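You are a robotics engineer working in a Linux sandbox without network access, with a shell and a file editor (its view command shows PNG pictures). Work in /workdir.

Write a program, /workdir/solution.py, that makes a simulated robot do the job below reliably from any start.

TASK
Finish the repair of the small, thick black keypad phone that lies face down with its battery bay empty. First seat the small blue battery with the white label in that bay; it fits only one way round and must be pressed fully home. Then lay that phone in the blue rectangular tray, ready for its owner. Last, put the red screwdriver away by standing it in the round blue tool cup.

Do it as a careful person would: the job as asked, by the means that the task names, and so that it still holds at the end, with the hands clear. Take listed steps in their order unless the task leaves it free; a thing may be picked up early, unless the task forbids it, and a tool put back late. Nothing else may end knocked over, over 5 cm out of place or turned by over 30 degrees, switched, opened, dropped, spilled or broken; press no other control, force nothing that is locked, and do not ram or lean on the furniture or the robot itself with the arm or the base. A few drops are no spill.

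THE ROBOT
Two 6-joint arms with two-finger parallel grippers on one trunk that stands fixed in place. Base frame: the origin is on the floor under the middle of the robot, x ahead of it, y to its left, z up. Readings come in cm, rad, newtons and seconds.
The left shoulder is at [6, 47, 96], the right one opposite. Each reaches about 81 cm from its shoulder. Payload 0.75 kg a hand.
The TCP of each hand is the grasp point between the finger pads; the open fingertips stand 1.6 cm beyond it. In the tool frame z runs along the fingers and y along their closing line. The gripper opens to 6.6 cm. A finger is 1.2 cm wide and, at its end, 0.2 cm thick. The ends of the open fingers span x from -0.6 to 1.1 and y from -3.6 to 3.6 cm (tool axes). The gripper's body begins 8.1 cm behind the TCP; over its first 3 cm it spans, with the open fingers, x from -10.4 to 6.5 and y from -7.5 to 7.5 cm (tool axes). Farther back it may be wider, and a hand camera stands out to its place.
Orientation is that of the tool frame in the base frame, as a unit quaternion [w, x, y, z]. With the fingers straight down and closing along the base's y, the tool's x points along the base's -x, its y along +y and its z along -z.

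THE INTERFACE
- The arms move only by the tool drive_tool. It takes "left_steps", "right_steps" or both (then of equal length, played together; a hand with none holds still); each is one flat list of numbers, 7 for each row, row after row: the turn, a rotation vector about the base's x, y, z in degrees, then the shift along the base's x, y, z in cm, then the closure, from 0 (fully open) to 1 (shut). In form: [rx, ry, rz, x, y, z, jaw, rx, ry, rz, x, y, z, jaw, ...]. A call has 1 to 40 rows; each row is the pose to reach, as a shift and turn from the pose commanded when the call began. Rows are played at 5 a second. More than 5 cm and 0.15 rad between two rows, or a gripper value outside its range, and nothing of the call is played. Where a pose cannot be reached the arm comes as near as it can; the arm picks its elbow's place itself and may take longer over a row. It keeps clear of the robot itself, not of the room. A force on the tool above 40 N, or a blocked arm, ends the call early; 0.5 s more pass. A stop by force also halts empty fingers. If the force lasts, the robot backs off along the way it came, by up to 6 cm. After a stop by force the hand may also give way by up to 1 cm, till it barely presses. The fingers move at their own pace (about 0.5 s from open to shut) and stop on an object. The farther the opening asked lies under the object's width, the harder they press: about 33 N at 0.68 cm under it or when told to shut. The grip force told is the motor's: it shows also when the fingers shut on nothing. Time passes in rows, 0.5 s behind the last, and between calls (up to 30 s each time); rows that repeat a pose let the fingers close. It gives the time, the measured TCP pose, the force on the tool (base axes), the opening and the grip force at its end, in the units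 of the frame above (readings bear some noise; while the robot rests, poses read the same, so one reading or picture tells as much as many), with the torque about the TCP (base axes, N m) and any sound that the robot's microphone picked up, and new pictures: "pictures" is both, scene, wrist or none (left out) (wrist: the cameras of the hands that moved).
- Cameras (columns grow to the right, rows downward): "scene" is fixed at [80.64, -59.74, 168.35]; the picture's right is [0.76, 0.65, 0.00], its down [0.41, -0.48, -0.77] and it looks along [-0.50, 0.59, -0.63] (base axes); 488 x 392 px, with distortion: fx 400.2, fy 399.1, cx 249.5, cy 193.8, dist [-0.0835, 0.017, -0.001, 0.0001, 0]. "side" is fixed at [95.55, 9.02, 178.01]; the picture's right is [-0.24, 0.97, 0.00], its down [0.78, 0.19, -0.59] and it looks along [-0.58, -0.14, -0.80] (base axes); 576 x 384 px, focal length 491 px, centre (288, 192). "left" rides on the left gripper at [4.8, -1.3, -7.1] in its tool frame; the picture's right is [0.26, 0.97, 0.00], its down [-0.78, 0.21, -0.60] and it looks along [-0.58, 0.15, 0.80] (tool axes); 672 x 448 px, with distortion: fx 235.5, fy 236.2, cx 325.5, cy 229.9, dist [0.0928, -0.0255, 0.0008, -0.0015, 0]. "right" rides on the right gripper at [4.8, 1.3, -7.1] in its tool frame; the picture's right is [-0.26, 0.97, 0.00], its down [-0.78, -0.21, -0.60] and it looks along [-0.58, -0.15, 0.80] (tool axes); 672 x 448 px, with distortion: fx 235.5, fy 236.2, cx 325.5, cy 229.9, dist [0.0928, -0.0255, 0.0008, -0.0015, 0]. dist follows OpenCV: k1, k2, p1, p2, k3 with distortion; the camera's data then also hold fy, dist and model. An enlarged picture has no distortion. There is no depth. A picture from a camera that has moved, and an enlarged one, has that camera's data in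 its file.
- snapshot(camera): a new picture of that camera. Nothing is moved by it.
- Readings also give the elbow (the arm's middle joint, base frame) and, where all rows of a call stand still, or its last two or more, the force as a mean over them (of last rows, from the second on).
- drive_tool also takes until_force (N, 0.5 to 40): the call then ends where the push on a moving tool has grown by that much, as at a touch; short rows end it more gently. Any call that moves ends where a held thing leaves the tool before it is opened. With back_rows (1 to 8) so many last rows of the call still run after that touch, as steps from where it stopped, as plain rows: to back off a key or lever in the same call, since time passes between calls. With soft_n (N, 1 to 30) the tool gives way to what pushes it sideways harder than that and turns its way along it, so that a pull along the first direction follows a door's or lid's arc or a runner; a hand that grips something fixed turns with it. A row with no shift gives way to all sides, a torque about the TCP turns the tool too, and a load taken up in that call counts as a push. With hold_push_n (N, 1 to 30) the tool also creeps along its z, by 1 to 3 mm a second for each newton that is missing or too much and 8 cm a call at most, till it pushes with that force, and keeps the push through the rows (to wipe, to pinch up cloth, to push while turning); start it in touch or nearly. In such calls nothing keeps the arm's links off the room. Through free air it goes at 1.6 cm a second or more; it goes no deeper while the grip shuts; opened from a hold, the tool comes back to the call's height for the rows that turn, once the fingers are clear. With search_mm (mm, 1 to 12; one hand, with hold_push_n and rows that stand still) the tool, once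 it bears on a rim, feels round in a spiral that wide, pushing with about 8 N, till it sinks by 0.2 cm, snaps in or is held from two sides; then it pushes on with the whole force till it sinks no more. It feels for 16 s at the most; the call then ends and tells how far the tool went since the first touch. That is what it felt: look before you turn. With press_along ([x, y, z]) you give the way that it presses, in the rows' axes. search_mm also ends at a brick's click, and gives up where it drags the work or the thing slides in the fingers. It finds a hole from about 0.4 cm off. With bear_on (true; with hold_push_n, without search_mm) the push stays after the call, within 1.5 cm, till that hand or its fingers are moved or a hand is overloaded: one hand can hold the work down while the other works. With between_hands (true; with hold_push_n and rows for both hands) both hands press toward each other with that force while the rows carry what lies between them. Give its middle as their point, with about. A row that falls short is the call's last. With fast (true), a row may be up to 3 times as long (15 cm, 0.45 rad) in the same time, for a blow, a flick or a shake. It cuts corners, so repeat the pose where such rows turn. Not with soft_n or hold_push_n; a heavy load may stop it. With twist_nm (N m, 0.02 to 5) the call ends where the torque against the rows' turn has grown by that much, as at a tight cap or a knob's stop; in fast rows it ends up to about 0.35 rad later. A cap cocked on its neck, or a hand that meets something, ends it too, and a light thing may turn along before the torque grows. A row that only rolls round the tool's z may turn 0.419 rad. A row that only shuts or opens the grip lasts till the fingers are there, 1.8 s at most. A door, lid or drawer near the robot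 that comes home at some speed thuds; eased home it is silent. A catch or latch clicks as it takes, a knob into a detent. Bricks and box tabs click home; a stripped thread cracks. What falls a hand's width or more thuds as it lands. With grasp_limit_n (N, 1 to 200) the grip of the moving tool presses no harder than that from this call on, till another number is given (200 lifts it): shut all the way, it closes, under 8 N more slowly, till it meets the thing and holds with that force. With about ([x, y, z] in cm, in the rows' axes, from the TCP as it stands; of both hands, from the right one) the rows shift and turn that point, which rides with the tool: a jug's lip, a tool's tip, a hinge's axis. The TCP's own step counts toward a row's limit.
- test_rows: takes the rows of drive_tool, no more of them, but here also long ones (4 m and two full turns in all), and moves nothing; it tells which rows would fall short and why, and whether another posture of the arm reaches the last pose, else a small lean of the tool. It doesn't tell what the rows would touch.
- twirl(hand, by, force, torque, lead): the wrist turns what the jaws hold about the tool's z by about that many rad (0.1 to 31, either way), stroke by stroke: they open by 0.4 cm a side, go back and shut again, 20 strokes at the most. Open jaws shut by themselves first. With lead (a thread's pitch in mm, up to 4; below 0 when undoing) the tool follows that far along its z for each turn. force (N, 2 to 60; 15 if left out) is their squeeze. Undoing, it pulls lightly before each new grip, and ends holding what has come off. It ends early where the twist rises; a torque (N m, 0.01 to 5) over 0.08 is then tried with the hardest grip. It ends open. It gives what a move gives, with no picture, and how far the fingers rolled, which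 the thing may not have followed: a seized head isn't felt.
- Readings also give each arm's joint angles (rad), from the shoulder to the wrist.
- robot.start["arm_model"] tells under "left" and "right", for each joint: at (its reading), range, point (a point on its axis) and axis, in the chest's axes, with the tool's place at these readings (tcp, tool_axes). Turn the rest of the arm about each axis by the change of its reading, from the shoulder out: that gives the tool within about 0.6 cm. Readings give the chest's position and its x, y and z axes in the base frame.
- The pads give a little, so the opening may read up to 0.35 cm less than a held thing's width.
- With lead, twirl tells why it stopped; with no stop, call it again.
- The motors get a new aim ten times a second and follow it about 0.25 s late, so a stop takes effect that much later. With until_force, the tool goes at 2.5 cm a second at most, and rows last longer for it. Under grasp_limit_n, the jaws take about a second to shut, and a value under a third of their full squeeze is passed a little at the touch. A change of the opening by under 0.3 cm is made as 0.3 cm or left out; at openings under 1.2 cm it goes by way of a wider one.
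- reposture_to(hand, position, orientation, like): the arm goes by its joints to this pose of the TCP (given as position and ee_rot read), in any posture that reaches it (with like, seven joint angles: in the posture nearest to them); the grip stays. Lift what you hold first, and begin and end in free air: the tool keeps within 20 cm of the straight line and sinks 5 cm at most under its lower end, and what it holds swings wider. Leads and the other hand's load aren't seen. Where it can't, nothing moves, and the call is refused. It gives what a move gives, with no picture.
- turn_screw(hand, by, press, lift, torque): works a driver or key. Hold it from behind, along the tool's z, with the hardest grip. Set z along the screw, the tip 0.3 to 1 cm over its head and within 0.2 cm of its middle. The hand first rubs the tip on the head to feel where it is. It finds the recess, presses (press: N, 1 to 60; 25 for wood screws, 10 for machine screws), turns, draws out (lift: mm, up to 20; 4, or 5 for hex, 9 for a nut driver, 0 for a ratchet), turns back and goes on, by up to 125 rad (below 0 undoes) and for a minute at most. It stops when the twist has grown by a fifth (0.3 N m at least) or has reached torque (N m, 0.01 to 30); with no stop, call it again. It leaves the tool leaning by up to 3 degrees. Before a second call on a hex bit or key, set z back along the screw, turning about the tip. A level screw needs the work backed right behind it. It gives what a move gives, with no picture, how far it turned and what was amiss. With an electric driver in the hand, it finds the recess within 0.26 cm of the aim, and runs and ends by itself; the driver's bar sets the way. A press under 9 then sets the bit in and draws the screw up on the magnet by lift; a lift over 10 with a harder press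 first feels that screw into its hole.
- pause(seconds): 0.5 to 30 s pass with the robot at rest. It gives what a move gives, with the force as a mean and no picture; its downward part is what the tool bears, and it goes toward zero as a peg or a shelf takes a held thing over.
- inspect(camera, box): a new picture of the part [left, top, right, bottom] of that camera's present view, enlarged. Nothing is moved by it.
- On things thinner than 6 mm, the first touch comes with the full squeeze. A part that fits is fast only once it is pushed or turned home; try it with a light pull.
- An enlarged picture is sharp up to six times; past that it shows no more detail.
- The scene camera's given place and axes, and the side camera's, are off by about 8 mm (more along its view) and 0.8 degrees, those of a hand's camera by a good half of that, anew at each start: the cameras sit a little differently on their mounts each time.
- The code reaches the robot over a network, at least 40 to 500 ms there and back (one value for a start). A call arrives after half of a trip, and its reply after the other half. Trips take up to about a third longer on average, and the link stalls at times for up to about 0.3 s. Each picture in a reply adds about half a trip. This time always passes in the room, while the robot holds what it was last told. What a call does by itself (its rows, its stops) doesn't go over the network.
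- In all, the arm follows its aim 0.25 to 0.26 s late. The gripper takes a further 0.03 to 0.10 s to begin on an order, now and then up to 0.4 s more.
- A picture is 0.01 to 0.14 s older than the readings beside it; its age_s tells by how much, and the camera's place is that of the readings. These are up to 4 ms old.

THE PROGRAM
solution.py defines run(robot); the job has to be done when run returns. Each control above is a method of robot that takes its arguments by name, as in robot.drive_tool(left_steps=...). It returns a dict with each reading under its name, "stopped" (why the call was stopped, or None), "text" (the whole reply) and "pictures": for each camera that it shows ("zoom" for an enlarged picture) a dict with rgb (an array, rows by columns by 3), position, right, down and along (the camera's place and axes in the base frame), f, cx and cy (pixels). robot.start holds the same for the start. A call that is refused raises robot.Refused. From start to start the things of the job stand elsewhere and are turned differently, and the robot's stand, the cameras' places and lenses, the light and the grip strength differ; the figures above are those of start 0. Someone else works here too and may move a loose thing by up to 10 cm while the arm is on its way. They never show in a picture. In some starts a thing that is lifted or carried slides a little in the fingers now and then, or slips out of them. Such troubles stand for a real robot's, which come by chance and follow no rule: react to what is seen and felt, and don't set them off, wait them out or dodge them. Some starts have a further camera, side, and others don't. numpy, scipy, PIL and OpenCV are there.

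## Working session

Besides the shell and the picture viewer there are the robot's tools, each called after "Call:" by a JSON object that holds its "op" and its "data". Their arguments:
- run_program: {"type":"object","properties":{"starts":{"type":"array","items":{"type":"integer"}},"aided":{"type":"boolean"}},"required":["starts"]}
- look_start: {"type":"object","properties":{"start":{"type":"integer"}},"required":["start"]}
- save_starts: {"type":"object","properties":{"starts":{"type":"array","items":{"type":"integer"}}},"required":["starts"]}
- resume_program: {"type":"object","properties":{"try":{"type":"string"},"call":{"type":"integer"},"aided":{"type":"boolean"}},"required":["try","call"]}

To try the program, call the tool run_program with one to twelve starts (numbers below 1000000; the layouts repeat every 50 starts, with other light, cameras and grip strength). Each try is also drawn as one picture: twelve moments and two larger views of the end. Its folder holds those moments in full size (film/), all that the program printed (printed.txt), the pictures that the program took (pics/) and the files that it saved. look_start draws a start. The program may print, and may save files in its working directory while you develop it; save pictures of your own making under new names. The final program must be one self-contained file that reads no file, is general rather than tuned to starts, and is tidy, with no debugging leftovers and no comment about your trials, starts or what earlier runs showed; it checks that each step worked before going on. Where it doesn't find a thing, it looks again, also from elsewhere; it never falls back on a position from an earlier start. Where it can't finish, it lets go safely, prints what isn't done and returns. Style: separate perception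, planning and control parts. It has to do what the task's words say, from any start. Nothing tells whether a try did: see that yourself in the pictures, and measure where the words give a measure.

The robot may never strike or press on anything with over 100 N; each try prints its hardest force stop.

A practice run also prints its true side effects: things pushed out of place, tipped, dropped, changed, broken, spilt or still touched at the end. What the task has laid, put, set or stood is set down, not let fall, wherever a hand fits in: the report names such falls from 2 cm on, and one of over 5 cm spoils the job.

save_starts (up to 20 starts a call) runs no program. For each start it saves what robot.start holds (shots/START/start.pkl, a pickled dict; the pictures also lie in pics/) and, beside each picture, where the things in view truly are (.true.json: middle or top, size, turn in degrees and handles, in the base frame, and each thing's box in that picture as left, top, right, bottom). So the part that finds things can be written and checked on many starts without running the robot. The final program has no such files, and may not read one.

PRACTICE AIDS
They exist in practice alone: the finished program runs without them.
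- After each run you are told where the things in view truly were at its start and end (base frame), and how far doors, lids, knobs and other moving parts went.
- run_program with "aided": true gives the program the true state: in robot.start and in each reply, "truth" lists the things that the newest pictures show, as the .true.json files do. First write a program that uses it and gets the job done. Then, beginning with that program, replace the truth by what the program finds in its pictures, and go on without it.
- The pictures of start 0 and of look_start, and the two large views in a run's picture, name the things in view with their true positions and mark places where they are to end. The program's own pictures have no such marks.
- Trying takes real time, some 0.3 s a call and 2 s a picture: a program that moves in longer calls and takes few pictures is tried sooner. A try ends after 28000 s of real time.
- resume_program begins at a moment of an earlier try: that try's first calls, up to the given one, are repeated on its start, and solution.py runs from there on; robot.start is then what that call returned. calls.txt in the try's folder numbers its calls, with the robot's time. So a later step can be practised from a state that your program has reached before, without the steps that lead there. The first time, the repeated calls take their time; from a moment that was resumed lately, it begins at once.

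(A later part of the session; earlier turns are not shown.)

```bash
cd /workdir; sed -n 340,368p src/p2_perception.py; cat src/p3_planning.py
```

```text
                      line((back - 0.25 * flare, y, 1.35), (back - 2.5 * flare, y, -0.9), -side, 0.14)]
        return np.vstack(edges)


BATTERY, PHONE, PHONE_BACK, LOADED_PHONE = Battery(), Phone(), PhoneBack(), LoadedPhone()
TRAY, CUP, SCREWDRIVER, FINGERS = Tray(), Cup(), Screwdriver(), Fingers()


# ---------------------------------------------------------------- perception: search and fit

@dataclass
class Sighting:
    pose: np.ndarray
    support: float
    seen: float
    match: float = 0.0

    @property
    def evidence(self):
        """Edges that are found count for a sighting, edges that are missed against it, hidden ones not at all."""
        return self.seen * (self.support - 0.4)


def propose(shape, view, area, lift):
    """Likely flat poses in an area (x0, x1, y0, y1), by masked correlation in top views of the picture."""
    reach = np.linalg.norm(shape.corners[:, :2], axis=1).max() + 2.5
    half = int(reach / shape.grain)
    xs = np.arange(area[0] - half * shape.grain, area[1] + reach, shape.grain)
    ys = np.arange(area[2] - half * shape.grain, area[3] + reach, shape.grain)


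# ---------------------------------------------------------------- planning: arm and hand

class Kinematics:
    """An arm as waist, shoulder, elbow and a spherical wrist (roll, pitch, roll)."""
    easy = np.array([(-1.9, -0.5, 0.9, -1.6, 0.5, -2.45), (1.9, 1.5, 2.1, 1.6, 1.7, 2.45)])
    margin = np.array([(0.5, 0.5, 0.26, 1.0, 0.3, 0.4), (0.5, 0.3, 0.3, 1.0, 0.3, 0.4)])

    def __init__(self, start, side):
        model = start["arm_model"][side]
        points = np.array(model["point"])
        self.shoulder = points[1] + start["chest position"]
        self.upper = np.linalg.norm(points[3] - points[1])
        self.fore = np.linalg.norm(points[5] - points[3])
        self.hand = np.linalg.norm(model["tcp"] - points[5])

    def forward(self, joints):
        waist, lean, bend, twist, pitch, roll = joints
        elbow = shift(*self.shoulder) @ turn("z", waist) @ turn("y", lean) @ shift(z=self.upper)
        wrist = elbow @ turn("y", bend) @ shift(z=self.fore)
        return wrist @ turn("z", twist) @ turn("y", pitch) @ turn("z", roll) @ shift(z=self.hand)

    def joints(self, poses, least_bend=0.0):
        """The joints for a pose or an array of poses; where they are too far, the arm points at them."""
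        wrist = poses[..., :3, 3] - self.hand * poses[..., :3, 2] - self.shoulder
        x, y, z = np.moveaxis(wrist, -1, 0)
        cosine = (x * x + y * y + z * z - self.upper ** 2 - self.fore ** 2) / (2 * self.upper * self.fore)
        bend = np.arccos(np.clip(cosine, -1, np.cos(least_bend)))
        waist = np.arctan2(y, x)
        lean = np.arctan2(np.hypot(x, y), z) - np.arctan2(self.fore * np.sin(bend), self.upper + self.fore * np.cos(bend))
        slope = lean + bend
        across = np.stack([-np.sin(waist), np.cos(waist), 0 * waist], -1)
        along = np.stack([np.cos(waist) * np.sin(slope), np.sin(waist) * np.sin(slope), np.cos(slope)], -1)
        rest = np.stack([np.cross(across, along), across, along], -2) @ poses[..., :3, :3]
        return np.stack([waist, lean, bend, np.arctan2(rest[..., 1, 2], rest[..., 0, 2]),
                         np.arccos(np.clip(rest[..., 2, 2], -1, 1)), np.arctan2(rest[..., 2, 1], -rest[..., 2, 0])], -1)

    def strain(self, poses, slack=1.0):
        """0 for easy poses, about 1 near a limit, infinite beyond `slack` times the margin."""
        joints = self.joints(poses)
        excess = np.maximum(np.maximum((self.easy[0] - joints) / self.margin[0], (joints - self.easy[1]) / self.margin[1]), 0)
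        return np.where(excess.max(-1) > slack, np.inf, np.sum(excess ** 2, -1))


FULL_OPENING = 6.6
FINGERTIP = np.array([0.43, 0.0, 1.6])
FINGER_SECTIONS = np.array([(1.6, -0.15, 1.0, 0.2), (-3.3, -1.5, 2.2, 2.1), (-5.0, -2.85, 2.85, 2.5), (-7.0, -2.1, 2.1, 2.6)])
HAND_PARTS = [box(np.linspace(-2.1, 2.1, 3), np.linspace(-7.6, 7.6, 9), (-7.2, -10)),
              box(np.linspace(2, 6.5, 3), np.linspace(-2.6, 2.6, 3), (-6.8, -9.4)),
              box(np.linspace(-11, -4, 4), np.linspace(-2.8, 2.8, 3), (-9.4, -14)),
              box((-4, 4), (-3.5, 3.5), (-13, -17, -21, -24))]
HAND_BODY = np.vstack(HAND_PARTS)


def finger_points(opening, side, depths):
    """The corners of a finger's cross-sections at these values of the tool's z."""
    z, *columns = FINGER_SECTIONS[::-1].T
    sections = zip(depths, *(np.interp(depths, z, column) for column in columns))
    return np.vstack([box((low, high), side * (opening / 2 + np.array([0, thickness])), [depth])
                      for depth, low, high, thickness in sections])


def finger_hulls(opening):
    return [finger_points(opening, side, depths) for side in (-1, 1) for depths in ((1.6, -3.3), (-3.3, -5.0), (-5.0, -7.0))]


def outline_points(shape):
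    """Points on the faces of a shape's bounding box, in its own frame."""
    low, high = shape.corners.min(0), shape.corners.max(0)
    return box(*(np.linspace(a, b, int((b - a) / 1.1) + 2) for a, b in zip(low, high)))


@dataclass
class Hand:
    """What a hand carries through the room: its opening, a held shape and that shape's pose in the tool frame."""
    opening: float = FULL_OPENING
    load: Shape = None
    grip: np.ndarray = None

    def tips(self):
        """Points of the fingers and the load."""
        points = [finger_points(self.opening, side, np.linspace(1.6, -7, 15)) for side in (-1, 1)]
        return np.vstack(points + ([apply(self.grip, outline_points(self.load))] if self.load else []))

    def hulls(self):
        return finger_hulls(self.opening) + ([apply(self.grip, self.load.corners)] if self.load else [])


# ---------------------------------------------------------------- planning: clearance and routes

class Ground:
    """The part of the counter that is known to be there and free: where the things lay at first, and in front of that."""

    def __init__(self, things):
        points = np.vstack([apply(pose, shape.corners)[:, :2] for shape, pose in things.items() if shape is not CUP])
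        self.low, self.high = np.minimum(points.min(0), (COUNTER_FRONT, np.inf)), points.max(0)
        self.sides = ConvexHull([*points, self.low, (self.low[0], self.high[1])]).equations

    def outside(self, points):
        """How far points are outside of it; below 0 within."""
        return (points[..., :2] @ self.sides[:, :2].T + self.sides[:, 2]).max(-1)


def distance_to(shape, points, hollow):
    """How far points, given in a shape's frame, are from it; 0 within."""
    extent = np.abs(shape.corners).max(0)
    dx, dy = np.moveaxis(np.abs(points[..., :2]) - extent[:2] + shape.rounding, -1, 0)
    outside = np.hypot(np.maximum(dx, 0), np.maximum(dy, 0)) + np.minimum(np.maximum(dx, dy), 0) - shape.rounding
    inside = -outside - (shape.wall if hollow else np.inf)
    return np.hypot(np.maximum(np.maximum(outside, inside), 0), np.maximum(points[..., 2] - extent[2], 0))


def carried(poses, points):
    """Points of the tool frame as they lie for each of several tool poses."""
    return points @ np.swapaxes(poses[..., :3, :3], -1, -2) + poses[..., None, :3, 3]


def clearance(poses, hand, things, hollow=True):
    """For each tool pose the room around the hand. Its body needs more room, and stays over low clutter."""
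    tips, body = carried(poses, hand.tips()), carried(poses, HAND_BODY)
    room = body[..., 2].min(-1) - COUNTER_Z - 2.0
    for shape, pose in things.items():
        local = inverse(pose)
        room = np.minimum(room, distance_to(shape, apply(local, tips), hollow).min(-1))
        room = np.minimum(room, distance_to(shape, apply(local, body), False).min(-1) - 0.7)
    return room


def height_of(poses, hand):
    return carried(poses, hand.tips())[..., 2].min(-1) - COUNTER_Z


def between(a, b, count):
    return [a + (b - a) * share for share in np.linspace(0, 1, count + 1)[1:]]


def route(kinematics, start, goal, hand, things):
    """The corners of the lowest clear way between two tool poses, or None. Between them the joints move evenly."""
    ends = np.array([start, goal])
    joints, heights = kinematics.joints(ends), height_of(ends, hand)
    radii = np.linalg.norm(ends[:, :2, 3] - kinematics.shoulder[:2], axis=1)
    distance, angle = gap(start, goal)
    length = distance + 10 * angle
    needed = min(0.6 + 0.06 * length, 2.0)
    allowed = np.minimum(clearance(ends, hand, things), needed) - 0.15
    for height in (-np.inf if length < 7 else 2.5, 3.5, 5, 7, 9, 11, 14, 18, 23):
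        raised = joints - np.outer(np.maximum(height - heights, 0) / radii, (0, 1, 0, 0, 0, 0))
        legs = [between(joints[0], raised[0], 6), between(*raised, int(length) + 4), between(raised[1], joints[1], 6)]
        poses = [np.array([kinematics.forward(point) for point in leg]) for leg in legs]
        limits = (allowed[0], max(allowed.min(), 0.05) if length < 7 else needed - 0.15, max(allowed[1], 0.05))
        if all(clearance(leg, hand, things).min() >= limit for leg, limit in zip(poses, limits)):
            return [kinematics.forward(point) for point in raised] + [goal]
    return None


def viewpoint(arm, shown, work, things, ground, doubt, lowest):
    """A tool pose near `work`, turned like it and at least `lowest` higher, that shows some shapes at their poses well.

    The greater the doubt about their place, the more a full view counts against the way to go.
    A load is kept low and over the counter.
    """
    eye, span = arm.eye(), 1.0 + 0.5 * min(doubt, 2.0) + max(np.ptp(shape.corners[:, 2]) for shape in shown) / 8
    offsets = box(np.arange(-8, 9) * span, np.arange(-8, 9) * span, lowest + np.array([0, 0.8, 2, 3.5, 5.5, 8]) * span)
    poses = np.tile(work, (len(offsets), 1, 1))
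    poses[:, :3, 3] += offsets

    def shares(shape, pose, error):
        edges = shape.edges(apply(inverse(pose) @ shift(z=lowest) @ work, eye.eye))
        points = apply(pose, edges[:, :3] + error) - offsets[:, None]
        return share_seen(edges, eye.shows(eye.project(apply(inverse(work), points)), 8))

    share = np.mean([np.min([shares(shape, pose, error) for shape, pose in shown.items()], 0)
                     for error in ((doubt, 0, 0), (-doubt, 0, 0), (0, doubt, 0), (0, -doubt, 0))], 0)
    costs = np.linalg.norm(offsets * (1, 1, 2.0 if arm.hand.load else 0.6), axis=1) + 0.3 * arm.strain(poses, 1.4)
    costs += 200 * np.maximum(min(0.27 + 0.2 * doubt, 0.8) - share, 0) - (10 + 20 * doubt) * np.sqrt(np.minimum(share, 0.9))
    if arm.hand.load:
        middle = (work @ arm.hand.grip)[:3, 3]
        costs[ground.outside(middle + offsets) > max(ground.outside(middle), -3.0)] = np.inf
    for index in np.argsort(costs)[:600]:
        high_enough = np.hypot(*offsets[index, :2]) < 4 or height_of(poses[index], arm.hand) > 2.2
        if np.isfinite(costs[index]) and high_enough and clearance(poses[index], arm.hand, things, False) > 0.3 + 0.6 * doubt:
            return poses[index]
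    return None


# ---------------------------------------------------------------- planning: holds, goals and detours

@dataclass
class Handling:
    """How a thing is gripped: its width, the opening to come with, where along it, and how low the fingertips go.

    The first of the places and depths are the best; with the fingertips over `shallowest` a grip is unsafe.
    The tilt costs are for raising and for lowering the camera's side, which lets a long load fill the picture.
    The last cost is for having the thing's +y end behind the fingers, as the camera sees it.
    """
    width: float
    opening: float
    places: tuple
    depths: tuple
    shallowest: float
    tilt_costs: tuple
    blind_cost: float = 0.0


PHONE_HANDLING = Handling(5.2, FULL_OPENING, (-0.2, -1.5, -3.0, -4.2), (0.3, 0.5, 0.7), 0.95, (1.5, 11.0))
HANDLING = {BATTERY: Handling(3.9, 5.2, (0.0, -1.3, 1.3, -2.4, 2.4), (0.1, 0.19, 0.28), 0.7, (5.0, 5.0)),
            PHONE: PHONE_HANDLING, LOADED_PHONE: PHONE_HANDLING,
            SCREWDRIVER: Handling(0.9, 2.4, (-3.8, -4.4, -2.8, -1.3, 0.0, 1.4, 2.7), (-0.45, -0.3), 0.3, (0.5, 0.5), 1.5)}


def hold_at(y, depth, yaw, tilt):
    """A tool pose in a thing's frame, with the fingertips' lower corner at a depth. The camera's side goes down by `tilt`."""
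    return shift(0, y, depth + 0.55 * abs(np.sin(tilt))) @ turn("z", yaw) @ turn("y", np.pi - tilt) @ shift(*-FINGERTIP)


def holds_of(shape, places=None, depths=None, rolls=(0.0, 0.2, -0.2)):
    """The ways to grip a thing across, at so many of its places and depths, and what each costs."""
    handling, holds, costs = HANDLING[shape], [], []
    for y, depth, roll, yaw, tilt in itertools.product(handling.places[:places], handling.depths[:depths], rolls,
                                                       (np.pi / 2, -np.pi / 2), np.radians(np.arange(-30, 40, 6))):
        middle = shift(z=depth + 0.6 * abs(roll))
        holds.append(middle @ turn("y", roll) @ hold_at(y, 0, yaw, tilt))
        costs.append(0.5 * abs(y - handling.places[0]) + handling.tilt_costs[int(tilt > 0)] * tilt ** 2
                     + 10 * abs(roll) + 8 * (depth - handling.depths[0]) + handling.blind_cost * (holds[-1][1, 0] < 0))
    return np.array(holds), np.array(costs)


@dataclass
class Destination:
    """Where a thing may go: poses in the frame of a base (None: the room), their costs, and the way down to them."""
    base: Shape
    poses: np.ndarray
    costs: np.ndarray
    rise: float

    def goals(self, things):
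        return things[self.base] @ self.poses if self.base else self.poses


def standing_in_cup():
    choices = list(itertools.product(np.radians(np.arange(0, 360, 12)), np.radians((-14, -7, 0, 7, 14, 21)), (0.7, 1.4)))
    upright = turn("z", np.pi / 2) @ turn("x", -np.pi / 2) @ shift(y=-SCREWDRIVER.tip)
    poses = [turn("z", heading) @ shift(-4 * np.tan(lean), 0, CUP.floor + drop) @ turn("y", lean) @ upright
             for heading, lean, drop in choices]
    return Destination(CUP, np.array(poses), np.array([8 * (lean - 0.08) ** 2 + drop for _, lean, drop in choices]), 9.0)


def on_counter(pose):
    return Destination(None, pose[None], np.zeros(1), 2.5)


IN_BAY = Destination(PHONE, PHONE.seat[None], np.zeros(1), 2.5)
IN_TRAY = Destination(TRAY, np.array([shift(z=TRAY.floor) @ turn("z", yaw) for yaw in (0, np.pi)]), np.zeros(2), 4.3)
IN_CUP = standing_in_cup()


@dataclass
class Transfer:
    """A thing's way in one grip: the tool's pose in its frame, and its last pose in the frame of the destination's base."""
    arm: object
    hold: np.ndarray
    goal: np.ndarray
    cost: float


def reach_costs(arm, poses, holds, rise, slack=1.0):
    """The cost of being at a thing and over it, for each of its poses (rows) and each hold (columns)."""
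    tools = poses[:, None] @ holds
    return arm.strain(tools, slack) + 0.5 * arm.strain(shift(z=rise) @ tools, max(slack, 1.3))


def crowding(tools, hand, things, least, up=np.array([0, 0, 1])):
    """The cost of little room for tool poses and the way down to them."""
    room = np.min([clearance(shift(*rise * up) @ tools, hand, things) for rise in (0, 1.5, 4)], 0)
    return np.where(room < least, np.inf, 0.8 / np.maximum(room, 0.1))


def without(things, *shapes):
    return {shape: pose for shape, pose in things.items() if shape not in shapes}


def lies_flat(shape, pose):
    return abs(pose[2, 3] - COUNTER_Z - shape.rest_height) < 1e-3 and tilt_of(pose) < 1e-3


def near(points, things, distance):
    """The things that are, seen from above, at most so far from some of these points."""
    return [shape for shape, pose in things.items()
            if distance_to(shape, apply(inverse(pose), points * (1, 1, 0)), False).min() <= distance]


def supports_of(shape, pose, things):
    """The things that a thing at this pose lies on, lies in or leans against."""
    if lies_flat(shape, pose) or not shape.may_lean:
        return []
    points = apply(pose, outline_points(shape) * (0.7 if tilt_of(pose) < 0.13 else 1.1))
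    return near(points, without(things, shape, BATTERY, SCREWDRIVER), 0.0)


def riders_of(shape, things):
    return [other for other, pose in things.items() if shape in supports_of(other, pose, things)]


def neighbours_of(shape, things):
    return near(apply(things[shape], outline_points(shape)), without(things, shape), 2.5)


def is_stuck(shape, things):
    """Whether a thing has to be dragged free before a grip: there is no room for one, or a thin thing leans."""
    pose = things[shape]
    leans = tilt_of(pose) > 0.13 and apply(pose, shape.corners)[:, 2].min() < COUNTER_Z + 0.45
    return shape is BATTERY and leans or not len(grips_of(shape, things)[0])


def grips_of(shape, things):
    """The holds for picking a thing up where it lies, and their costs. One that doesn't lie flat takes any that fits."""
    pose, hand = things[shape], Hand(HANDLING[shape].opening)
    if not lies_flat(shape, pose):
        (holds, costs), least = holds_of(shape), 0.04
    elif shape is SCREWDRIVER:
        (holds, costs), least = holds_of(shape, depths=1), 0.15
    else:
        (holds, costs), least = holds_of(shape, 3, 1, [0.0]), 0.3
    costs = costs + crowding(pose @ holds, hand, without(things, shape), least, pose[:3, 2])
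    usable = np.isfinite(costs) & (height_of(pose @ holds, hand) > -0.15)
    return holds[usable], costs[usable]


def plan_transfer(arms, shape, destination, things, former=None):
    """The cheapest way to bring a thing to a destination in one grip, or None.

    A held thing keeps its grip, and holds like that of a former plan are preferred.
    """
    handling, plans = HANDLING[shape], []
    holder = [arm for arm in arms if arm.hand.load is shape]
    holds, grip_costs = (inverse(holder[0].hand.grip)[None], np.zeros(1)) if holder else grips_of(shape, things)
    if former:
        grip_costs = grip_costs + [2 * gap(hold, former.hold)[1] for hold in holds]
    for arm in holder or arms:
        if holder:
            first, costs = arm.pose[None], grip_costs
        else:
            first = things[shape] @ holds
            costs = grip_costs + reach_costs(arm, things[shape][None], holds, 3.0, 1.2 if former else 1.0)[0]
        goals = destination.goals(things)
        costs = costs + destination.costs[:, None] + reach_costs(arm, goals, holds, destination.rise, 1.35 if holder else 1.2 if former else 1.0)
        costs = costs + 0.05 * np.abs(arm.kinematics.joints(goals[:, None] @ holds) - arm.kinematics.joints(first)).sum(-1)
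        order = np.argsort(costs, axis=None)[:600]
        rows, columns = np.unravel_index(order[np.isfinite(costs.flat[order])], costs.shape)
        if len(rows):
            others = without(things, shape, PHONE if destination is IN_BAY else None)
            tools = goals[rows] @ holds[columns]
            totals = costs[rows, columns] + crowding(tools, Hand(handling.width + 0.5), others, 0.05 if holder else 0.2)
            best = np.argmin(totals)
            plans.append(Transfer(arm, holds[columns[best]], destination.poses[rows[best]], totals[best]))
    return min((plan for plan in plans if np.isfinite(plan.cost)), key=lambda plan: plan.cost, default=None)


def rough_costs(arms, shape, starts, goals, rise):
    """By reach alone, the cost of a transfer from each start, or to each goal if there is but one start."""
    holds, costs = holds_of(shape, 1, 1, [0.0])
    best = np.inf
    for arm in arms:
        there = reach_costs(arm, goals, holds, rise)
        both = costs + reach_costs(arm, starts, holds, 3.0) + (there if len(starts) == 1 else there.min(0))
        best = np.minimum(best, both.min(1))
    return best


def free_spots(shape, things, ground):
    """Flat poses on the ground with room around them, and what each costs."""
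    spots = np.array([flat_pose(x, y, yaw) @ shift(z=shape.rest_height) for x, y, yaw in itertools.product(
        *(np.arange(low, high, 2.0) for low, high in zip(ground.low + 0.6, ground.high)), np.radians(np.arange(0, 360, 15)))])
    spots = spots[(ground.outside(spots[:, :3, 3]) < -2.0) & (ground.outside(carried(spots, box([0], (-6, 6), [0]))).max(-1) < 1.0)]
    outline = outline_points(shape)
    outline = outline[outline[:, 2] == outline[:, 2].min()]
    room = np.full(len(spots), 10.0)
    for other, pose in without(things, shape).items():
        room = np.minimum(room, distance_to(other, apply(inverse(pose), carried(spots, outline)), False).min(-1))
    return spots[room > 2.0], 0.3 * np.maximum(4.0 - room[room > 2.0], 0)


def nearest_spot(arm, things, ground):
    """A free spot near a hand where it can lay its load down, or None."""
    spots, costs = free_spots(arm.hand.load, things, ground)
    tools = spots @ inverse(arm.hand.grip)
    costs = costs + reach_costs(arm, spots, inverse(arm.hand.grip)[None], 2.5, 1.2)[:, 0]
    costs = costs + 0.3 * np.abs(arm.kinematics.joints(tools) - arm.kinematics.joints(arm.pose)) @ (8, 8, 4, 2, 2, 1)
    order = np.argsort(costs)[:300]
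    costs = costs[order] + crowding(tools[order], Hand(), without(things, arm.hand.load), 0.5)
    return spots[order[np.argmin(costs)]] if np.isfinite(costs).any() else None


def plan_touch(arms, pose, yaws, things):
    """An arm and a tool pose, as upright as may be, with the fingertips at a level pose's origin; or None."""
    choices = list(itertools.product(yaws, np.radians(np.arange(-24, 31, 6))))
    holds = np.array([hold_at(0, 0, yaw, tilt) for yaw, tilt in choices])
    tools, plans = pose @ holds, []
    for arm in arms:
        costs = [5 * tilt ** 2 + 0.5 * abs(np.cos(yaw)) + 0.03 * gap(tool, arm.pose)[0] + 0.3 * gap(tool, arm.pose)[1]
                 for (yaw, tilt), tool in zip(choices, tools)]
        costs = costs + reach_costs(arm, pose[None], holds, 3.0, 1.3)[0] + crowding(tools, Hand(1.0), things, 0.3)
        plans.append((costs.min(), arm, tools[np.argmin(costs)]))
    cost, arm, tool = min(plans, key=lambda plan: plan[0])
    return (arm, tool) if np.isfinite(cost) else None


def dragging_spot(shape, pose):
    """Where to put a fingertip on a thing to drag it: on its top, toward its low side if it leans."""
    corners = apply(pose, shape.corners[shape.corners[:, 2] == shape.corners[:, 2].max()])
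    weights = 1 + np.tanh(corners[:, 2].mean() - corners[:, 2]) / 3
    return shift(*np.average(corners, 0, weights)) @ turn("z", yaw_of(pose))


def plan_drag(arm, tool, shape, things, ground):
    """A short, level shift that gives a thing the most room without running it into another."""
    headings, lengths = np.radians(np.arange(0, 360, 15)), np.arange(0, 10.1, 0.5)
    shifts = lengths[:, None] * np.stack([np.cos(headings), np.sin(headings), 0 * headings], -1)[:, None]
    outline = apply(things[shape], outline_points(shape))
    foot = outline[outline[:, 2] < outline[:, 2].min() + 0.3]
    points, room = outline * (1, 1, 0) + shifts[:, :, None], 10.0
    for other, pose in without(things, shape).items():
        inside = other is TRAY and distance_to(other, apply(inverse(pose), foot), False).max() == 0
        room = np.minimum(room, distance_to(other, apply(inverse(pose), points), inside))
    overlap, lack = np.maximum(0.4 - room, 0).mean(-1), np.maximum(3.0 - room, 0)
    tools = np.tile(tool, (*shifts.shape[:2], 1, 1))
    tools[..., :3, 3] += shifts
    costs = lengths + 3 * lack.max(-1) + 8 * lack.mean(-1) + np.minimum(arm.strain(tools, 1.4), 30)
    costs += 3 * np.maximum(ground.outside(things[shape][:3, 3] + shifts) + 3, 0)
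    costs += 50 * (np.logical_or.accumulate(overlap > overlap[:, :1] + 0.005, axis=1) | (lengths < 1.5))
    return shifts[np.unravel_index(np.argmin(costs), costs.shape)]


def onward_cost(arms, shape, things):
    """What the transfers cost that are still to come and that depend on where a thing lies."""
    if shape is PHONE:
        seating, laying = plan_transfer(arms, BATTERY, IN_BAY, things), plan_transfer(arms, PHONE, IN_TRAY, things)
        return (seating.cost if seating else np.inf) + (laying.cost if laying else 8.0)
    plan = plan_transfer(arms, shape, DESTINATIONS[shape], things)
    return plan.cost if plan else np.inf


def plan_detour(arms, shape, things, ground):
    """The best free spot to bring a thing to first, and what the whole then costs."""
    spots, costs = free_spots(shape, things, ground)
    if not len(spots):
        return None, np.inf
    start, destination = things[shape], DESTINATIONS[shape]
    costs = costs + 0.03 * np.linalg.norm((spots - start)[:, :2, 3], axis=1)
    rough = costs + rough_costs(arms, shape, start[None], spots, 2.5)
    onward = rough_costs(arms, shape, spots, destination.goals(things), destination.rise)
    if shape is PHONE:
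        onward = np.minimum(onward, 8.0) + rough_costs(arms, BATTERY, things[BATTERY][None], spots @ PHONE.seat, 2.5)
    best = (None, np.inf)
    for rank, index in enumerate(np.argsort(rough + onward)[:120]):
        if not np.isfinite(rough[index] + onward[index]) or rank >= 15 and best[0] is not None:
            break
        first = plan_transfer(arms, shape, on_counter(spots[index]), things)
        total = first.cost + costs[index] + onward_cost(arms, shape, {**things, shape: spots[index]}) if first else np.inf
        if total < best[1]:
            best = (spots[index], total)
    return best


DESTINATIONS = {BATTERY: IN_BAY, PHONE: IN_TRAY, LOADED_PHONE: IN_TRAY, SCREWDRIVER: IN_CUP}
```

```bash
cd /workdir; cat src/p4_control.py
```

```text
# ---------------------------------------------------------------- control: the arms

class Setback(Exception):
    """Something went wrong that a fresh attempt may put right."""


class Lost(Setback):
    """A thing was not found anywhere."""


class Arm:
    """One arm with its gripper and camera.

    The readings are off by a lean and an offset that change slowly with the posture. They are
    measured against things that lie flat, and `pose` and all targets are free of them.
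    """
    play = np.array([2.5, 19, 5, 1, 2, 2]) * 1e-3
    sag = np.array([0, 26, 0, 0, 0, 0]) * 1e-3
    least_bend = 0.5

    def __init__(self, robot, side):
        self.robot, self.side = robot, side
        self.kinematics = Kinematics(robot.start, side)
        self.lean, self.offset, self.mount = np.eye(3), np.zeros(3), np.eye(4)
        self.hand, self.jaw, self.snap_heard = Hand(), 0.0, False
        self.note(robot.start)
        self.first_picture, self.first_reading = robot.start["pictures"][side], self.reading

    def note(self, reply):
        w, x, y, z = reply[self.side + "_ee_rot"]
        self.reading = pose_of(Rotation.from_quat([x, y, z, w]).as_matrix(), reply[self.side + "_position"])
        self.hand.opening = float(reply[self.side + "_opening"])
        self.bears_on = reply[self.side + "_wrist_force"][2] > 15

    @property
    def pose(self):
        return pose_of(self.lean @ self.reading[:3, :3], self.reading[:3, 3] + self.offset)

    def as_read(self, pose):
        return pose_of(self.lean.T @ pose[:3, :3], pose[:3, 3] - self.offset)

    def strain(self, poses, slack=1.0):
        return self.kinematics.strain(poses, slack)

    def levelled(self, seen, yaw=None):
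        """The turn about the tool that makes a pose level, and gives it this yaw if given; and the pose so turned."""
        rotation = rotation_by(unit(np.cross(seen[:3, 2], (0, 0, 1))) * tilt_of(seen))
        if yaw is not None:
            rotation = rotation_by((0, 0, yaw - yaw_of(rotation @ seen[:3, :3]))) @ rotation
        tool = self.pose[:3, 3]
        return rotation, pose_of(rotation @ seen[:3, :3], tool + rotation @ (seen[:3, 3] - tool))

    def drive(self, readings, **options):
        """Play a row for each of these poses, given as they would be read."""
        base, reply = self.reading, None
        for first in range(0, len(readings), 40):
            chunk = readings[first:first + 40]
            rows = [[*np.degrees(rotation_vector(pose @ inverse(base))), *(pose - base)[:3, 3], self.jaw] for pose in chunk]
            reply = self.robot.drive_tool(**{self.side + "_steps": np.ravel(rows).tolist()}, **options)
            self.note(reply)
            self.snap_heard |= any(sound in reply["text"].partition("heard:")[2] for sound in ("snap", "click"))
            base = chunk[-1]
            if reply["stopped"]:
                break
        return reply

    def rows(self, corners, stride):
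        """Poses that lead through the corners, each joint pushed through its play and let off at the end, less the arm's sag."""
        start = joints = self.kinematics.joints(self.reading)
        points = []
        for corner in corners:
            target = self.kinematics.joints(self.as_read(corner), self.least_bend)
            change = target - joints
            span = max(np.abs(change[:3]) @ (60, 60, 45) + np.abs(change[3:5]).sum() * 20, np.abs(change[5]) * 28)
            if span < 0.02:
                continue
            push = np.clip(change / 0.002, -1, 1) * self.play
            points += [point + push for point in [joints, *between(joints, target, int(span / stride) + 1), target]]
            joints = target
        poses = [self.reading]
        for point in points + [joints]:
            pose = self.kinematics.forward(point - self.sag * (np.sin(point) - np.sin(start)))
            distance, angle = gap(poses[-1], pose)
            count = int(max(distance / 4.8, angle / 0.145)) + 1
            poses += [blend(poses[-1], pose, (step + 1) / count) for step in range(count)]
        return poses[1:]

    def move(self, *corners, stride=4.0):
        reply = self.drive(self.rows(corners, stride))
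        if self.hand.load and self.hand.opening < 0.5 * HANDLING[self.hand.load].width:
            raise Setback(f"the {self.hand.load.name} slipped out of the fingers")
        if reply["stopped"]:
            raise Setback(f"the {self.side} arm was stopped: {reply['stopped']}")

    def slide(self, target, stride=1.5):
        """Move along a straight line."""
        count = int(gap(self.pose, target)[0] / 5) + 1
        self.move(*(blend(self.pose, target, (step + 1) / count) for step in range(count)), stride=stride)

    def settle(self, target, tolerance=0.1):
        """Move straight to a near target, and correct until the reading is within the tolerance or the hand bears on something."""
        for _ in range(4):
            distance, angle = gap(self.pose, target)
            if distance + 4 * angle < tolerance or self.bears_on and target[2, 3] < self.pose[2, 3]:
                break
            self.slide(target)

    def rise(self, height):
        """Move straight up. After a press that takes several goes, since the soft joints unwind first."""
        target = shift(z=height) @ self.pose
        for _ in range(6):
            self.slide(target)
            if target[2, 3] - self.pose[2, 3] < 0.3 + 0.2 * height:
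                break

    def travel(self, target, things):
        corners = route(self.kinematics, self.pose, target, self.hand, things)
        if corners is None:
            raise Setback(f"the {self.side} hand has no clear way")
        self.move(*corners, stride=3.0 if self.hand.load else 4.0)

    def set_opening(self, opening):
        self.jaw = float(np.clip(1 - opening / FULL_OPENING, 0, 1))
        self.drive([self.reading] * 2)

    def press(self, force, way=np.zeros(3)):
        """Press straight down for some seconds, then go along a level way while pressing on."""
        stroke = between(self.reading, shift(*way) @ self.reading, int(np.linalg.norm(way) / 0.4) + 1)
        self.drive([self.reading] * 14 + stroke, hold_push_n=force, press_along=[0, 0, -1])

    def eye(self):
        """The hand's camera in the tool frame, with the fingers and the load marked as hidden."""
        view = View(self.first_picture, self.mount @ inverse(self.first_reading))
        for hull in self.hand.hulls():
            view.hide(hull)
        return view

    def calibrate(self):
        """Find how the camera sits on its mount, from the open fingers before two backgrounds."""
        first = View(self.first_picture, inverse(self.first_reading))
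        sighting = find_fingers([first, View(zoom(self.robot, self.side, first, FINGERS.corners, 1.0), inverse(self.reading))])
        self.mount = inverse(sighting.pose)
        return sighting.support > 0.5

    def view(self, points=None, margin=0.0):
        """A new picture with the fingers marked as hidden, enlarged around some points if these are given."""
        if points is None:
            picture = self.robot.snapshot(camera=self.side)["pictures"][self.side]
        else:
            picture = zoom(self.robot, self.side, self.eye(), apply(inverse(self.pose), points), margin)
        view = View(picture, self.pose @ self.mount @ inverse(self.reading))
        for hull in finger_hulls(self.hand.opening):
            view.hide(apply(self.pose, hull))
        return view


def zoom(robot, camera, view, points, margin):
    """An enlarged picture of what a camera's view shows of some points and a margin around them."""
    pixels, pad = view.project(points), margin * view.scale(points)
    low = np.clip(pixels.min(0) - pad, 0, view.size - 60)
    high = np.clip(pixels.max(0) + pad, low + 60, view.size)
    return robot.inspect(camera=camera, box=[int(value) for value in (*low, *high)])["pictures"]["zoom"]


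# ---------------------------------------------------------------- control: looking

class FixedCamera:
    """A camera in the room. It remembers where it saw things that no hand has touched since.

    Its offset is measured against the first sighting of such a thing by a hand's camera.
    """

    def __init__(self, robot, name, arms):
        self.robot, self.name, self.arms = robot, name, arms
        self.seen, self.offset = {}, None

    def view(self, points=None, margin=0.0):
        """A new picture with the hands marked as hidden, enlarged around some points if these are given."""
        if points is None:
            view = View(self.robot.snapshot(camera=self.name)["pictures"][self.name])
        else:
            view = View(zoom(self.robot, self.name, View(self.robot.start["pictures"][self.name]), points, margin))
        for arm in self.arms:
            for hull in arm.hand.hulls() + HAND_PARTS:
                view.hide(apply(arm.pose, hull), 0.6)
        return view

    def view_of(self, area):
        return self.view(box(area[:2], area[2:], (COUNTER_Z, COUNTER_Z + 4)))

    def corrected(self, pose):
        return pose if self.offset is None else shift(*self.offset) @ pose


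class Lookout:
    """Keeps the poses of the things that no hand holds, as the cameras show them."""
    area = (22, 72, -44, 48)
    tiles = ((24, 64, -38, 2), (24, 64, -16, 24), (24, 64, 6, 46))

    def __init__(self, robot, arms):
        self.cameras = [FixedCamera(robot, name, arms) for name in ("side", "scene") if name in robot.start["pictures"]]
        self.things = {}

    def put(self, shape, pose):
        """Note a thing's pose. What lies on the thing goes along."""
        if shape in self.things:
            pose = like(shape, pose, self.things[shape])
            for rider in riders_of(shape, self.things):
                self.things[rider] = pose @ inverse(self.things[shape]) @ self.things[rider]
        self.things[shape] = pose

    def touch(self, shape):
        """Note that a thing may have been shifted or turned."""
        for camera in self.cameras:
            camera.seen.pop(shape, None)

    def take(self, shape):
        """Strike a thing off; gives its pose."""
        self.touch(shape)
        return self.things.pop(shape)

    def witness(self, shape, pose):
        """The fixed camera that saw a thing at about this pose, or None."""
        return next((camera for camera in self.cameras
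                     if shape in camera.seen and not has_moved(shape, pose, camera.corrected(camera.seen[shape]), 4.5)), None)

    def rests(self, shape, pose):
        """Whether a thing seen at this pose lies on the bare counter."""
        if not shape.may_lean or self.witness(shape, pose) and lies_flat(shape, self.things[shape]) and tilt_of(pose) < 0.2:
            return True
        level = abs(pose[2, 3] - COUNTER_Z - shape.rest_height) < 2.3 and tilt_of(pose) < 0.13
        return level and not supports_of(shape, pose, self.things)

    def put_as_seen(self, shape, pose):
        self.put(shape, laid_flat(shape, pose) if self.rests(shape, pose) else pose)

    def look_of(self, shape):
        return PHONE_BACK if shape is PHONE and riders_of(PHONE, self.things) else shape

    def spot(self, shape, view, area, enlarged):
        """Search a view for a thing; gives the likely pose that an enlarged picture bears out best, or None."""
        def confirmed(candidates):
            for candidate in candidates:
                if candidate.support > 0.6 * shape.least_support:
                    close = enlarged(apply(candidate.pose, shape.corners), 2.5)
                    sighting = recognise(self.look_of(shape), close, candidate.pose, 2.0)
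                    if sighting and in_plain_view(shape, close, sighting):
                        yield sighting

        for lift in (0.0, 1.4, 3.0) if shape.may_lean and shape in self.things else (0.0,):
            sighting = best_of(confirmed(search(self.look_of(shape), view, area, lift)[:2]))
            if sighting:
                return sighting.pose
        return None

    def note(self, camera, shape, pose):
        """Note a fixed camera's sighting."""
        self.touch(shape)
        self.put_as_seen(shape, camera.corrected(pose))
        camera.seen[shape] = pose

    def find(self, shapes):
        """Search the fixed cameras' pictures: where the things last were, whole, and in parts. Gives those not found."""
        missing = list(shapes)
        last = [around(self.things[shape], 14) for shape in shapes if shape in self.things]
        for area, camera in itertools.product((*last, self.area, *self.tiles), self.cameras):
            view = missing and (camera.view() if area is self.area else camera.view_of(area))
            for shape in list(missing):
                pose = self.spot(shape, view, area, camera.view)
                if pose is not None:
                    self.note(camera, shape, pose)
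                    missing.remove(shape)
        return missing

    def watch(self, shape):
        """Look for a thing with the fixed cameras around where it was; gives the camera that sees it, and its pose there."""
        area = around(self.things[shape], 13)
        for camera in sorted(self.cameras, key=lambda camera: shape not in camera.seen):
            pose = self.spot(shape, camera.view_of(area), area, camera.view)
            if pose is not None:
                return camera, pose
        return None, None

    def was_moved(self, shape):
        """Whether a fixed camera shows a thing at another place than before; that place is noted."""
        camera, pose = self.watch(shape)
        moved = camera and (has_moved(shape, pose, camera.seen[shape], 1.5) if shape in camera.seen
                            else has_moved(shape, camera.corrected(pose), self.things[shape], 4.5))
        if moved:
            self.note(camera, shape, pose)
        return bool(moved)

    def sighting(self, arm, shape, doubt):
        """A hand camera's sighting of a thing, or None. The hand's lean makes the doubt grow with the distance."""
        guess = self.things[shape]
        doubt *= max(np.linalg.norm((arm.pose @ arm.eye().pose - guess)[:3, 3]) / 13, 1)
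        return recognise(self.look_of(shape), self.covered(arm.view(apply(guess, shape.corners), doubt + 0.4), arm, shape), guess, doubt)

    def look(self, arm, shape, doubt):
        """Sight a thing with a hand's camera where it is expected; tells whether it was seen."""
        sighting = self.sighting(arm, shape, doubt)
        if sighting:
            self.accept(arm, shape, sighting.pose)
        return sighting is not None

    def glance(self, arm, shape, doubt):
        """Sight a thing on the side, if enough of it shows, and learn nothing else from it."""
        sighting = self.sighting(arm, shape, doubt)
        if sighting and sighting.seen > 0.45:
            self.put_as_seen(shape, sighting.pose)

    def look_around(self, arm, shape, area):
        """Search all of a hand camera's picture for a thing; tells whether it was seen."""
        def view(*part):
            return self.covered(arm.view(*part), arm, None)

        pose = self.spot(shape, view(), area, view)
        if pose is not None:
            self.accept(arm, shape, pose)
        return pose is not None

    def covered(self, view, arm, shape):
        """The view with what the hand's load covers marked as hidden, and what lies on the thing."""
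        if arm.hand.load:
            view.hide(apply(arm.pose @ arm.hand.grip, arm.hand.load.corners))
        for rider in riders_of(shape, self.things):
            view.hide(apply(self.things[rider], rider.corners))
        return view

    def measure_grip(self, arm):
        """Measure how the load lies in the hand; tells whether it was seen."""
        load, expected = arm.hand.load, arm.pose @ arm.hand.grip
        pivot = apply(inverse(arm.hand.grip), FINGERTIP) * (0, 1, 0)
        sighting = recognise_held(load, arm.view(apply(expected, load.corners), 1.5), expected, pivot)
        if sighting:
            arm.hand.grip = inverse(arm.pose) @ sighting.pose
        return sighting is not None

    def accept(self, arm, shape, seen):
        """Note a hand camera's sighting, and learn from it the errors of the arm and of the fixed camera."""
        camera = self.witness(shape, seen)
        if self.rests(shape, seen):
            rotation, level = arm.levelled(seen, yaw_of(like(shape, camera.seen[shape], seen)) if camera else None)
            seen = laid_flat(shape, level)
            arm.lean, arm.offset = rotation @ arm.lean, arm.offset + (seen - level)[:3, 3]
        self.put(shape, seen)
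        if camera and camera.offset is None:
            camera.offset = (seen - camera.seen[shape])[:3, 3] * (1, 1, 0)
            for other in without(camera.seen, shape):
                self.things[other] = camera.corrected(self.things[other])
```

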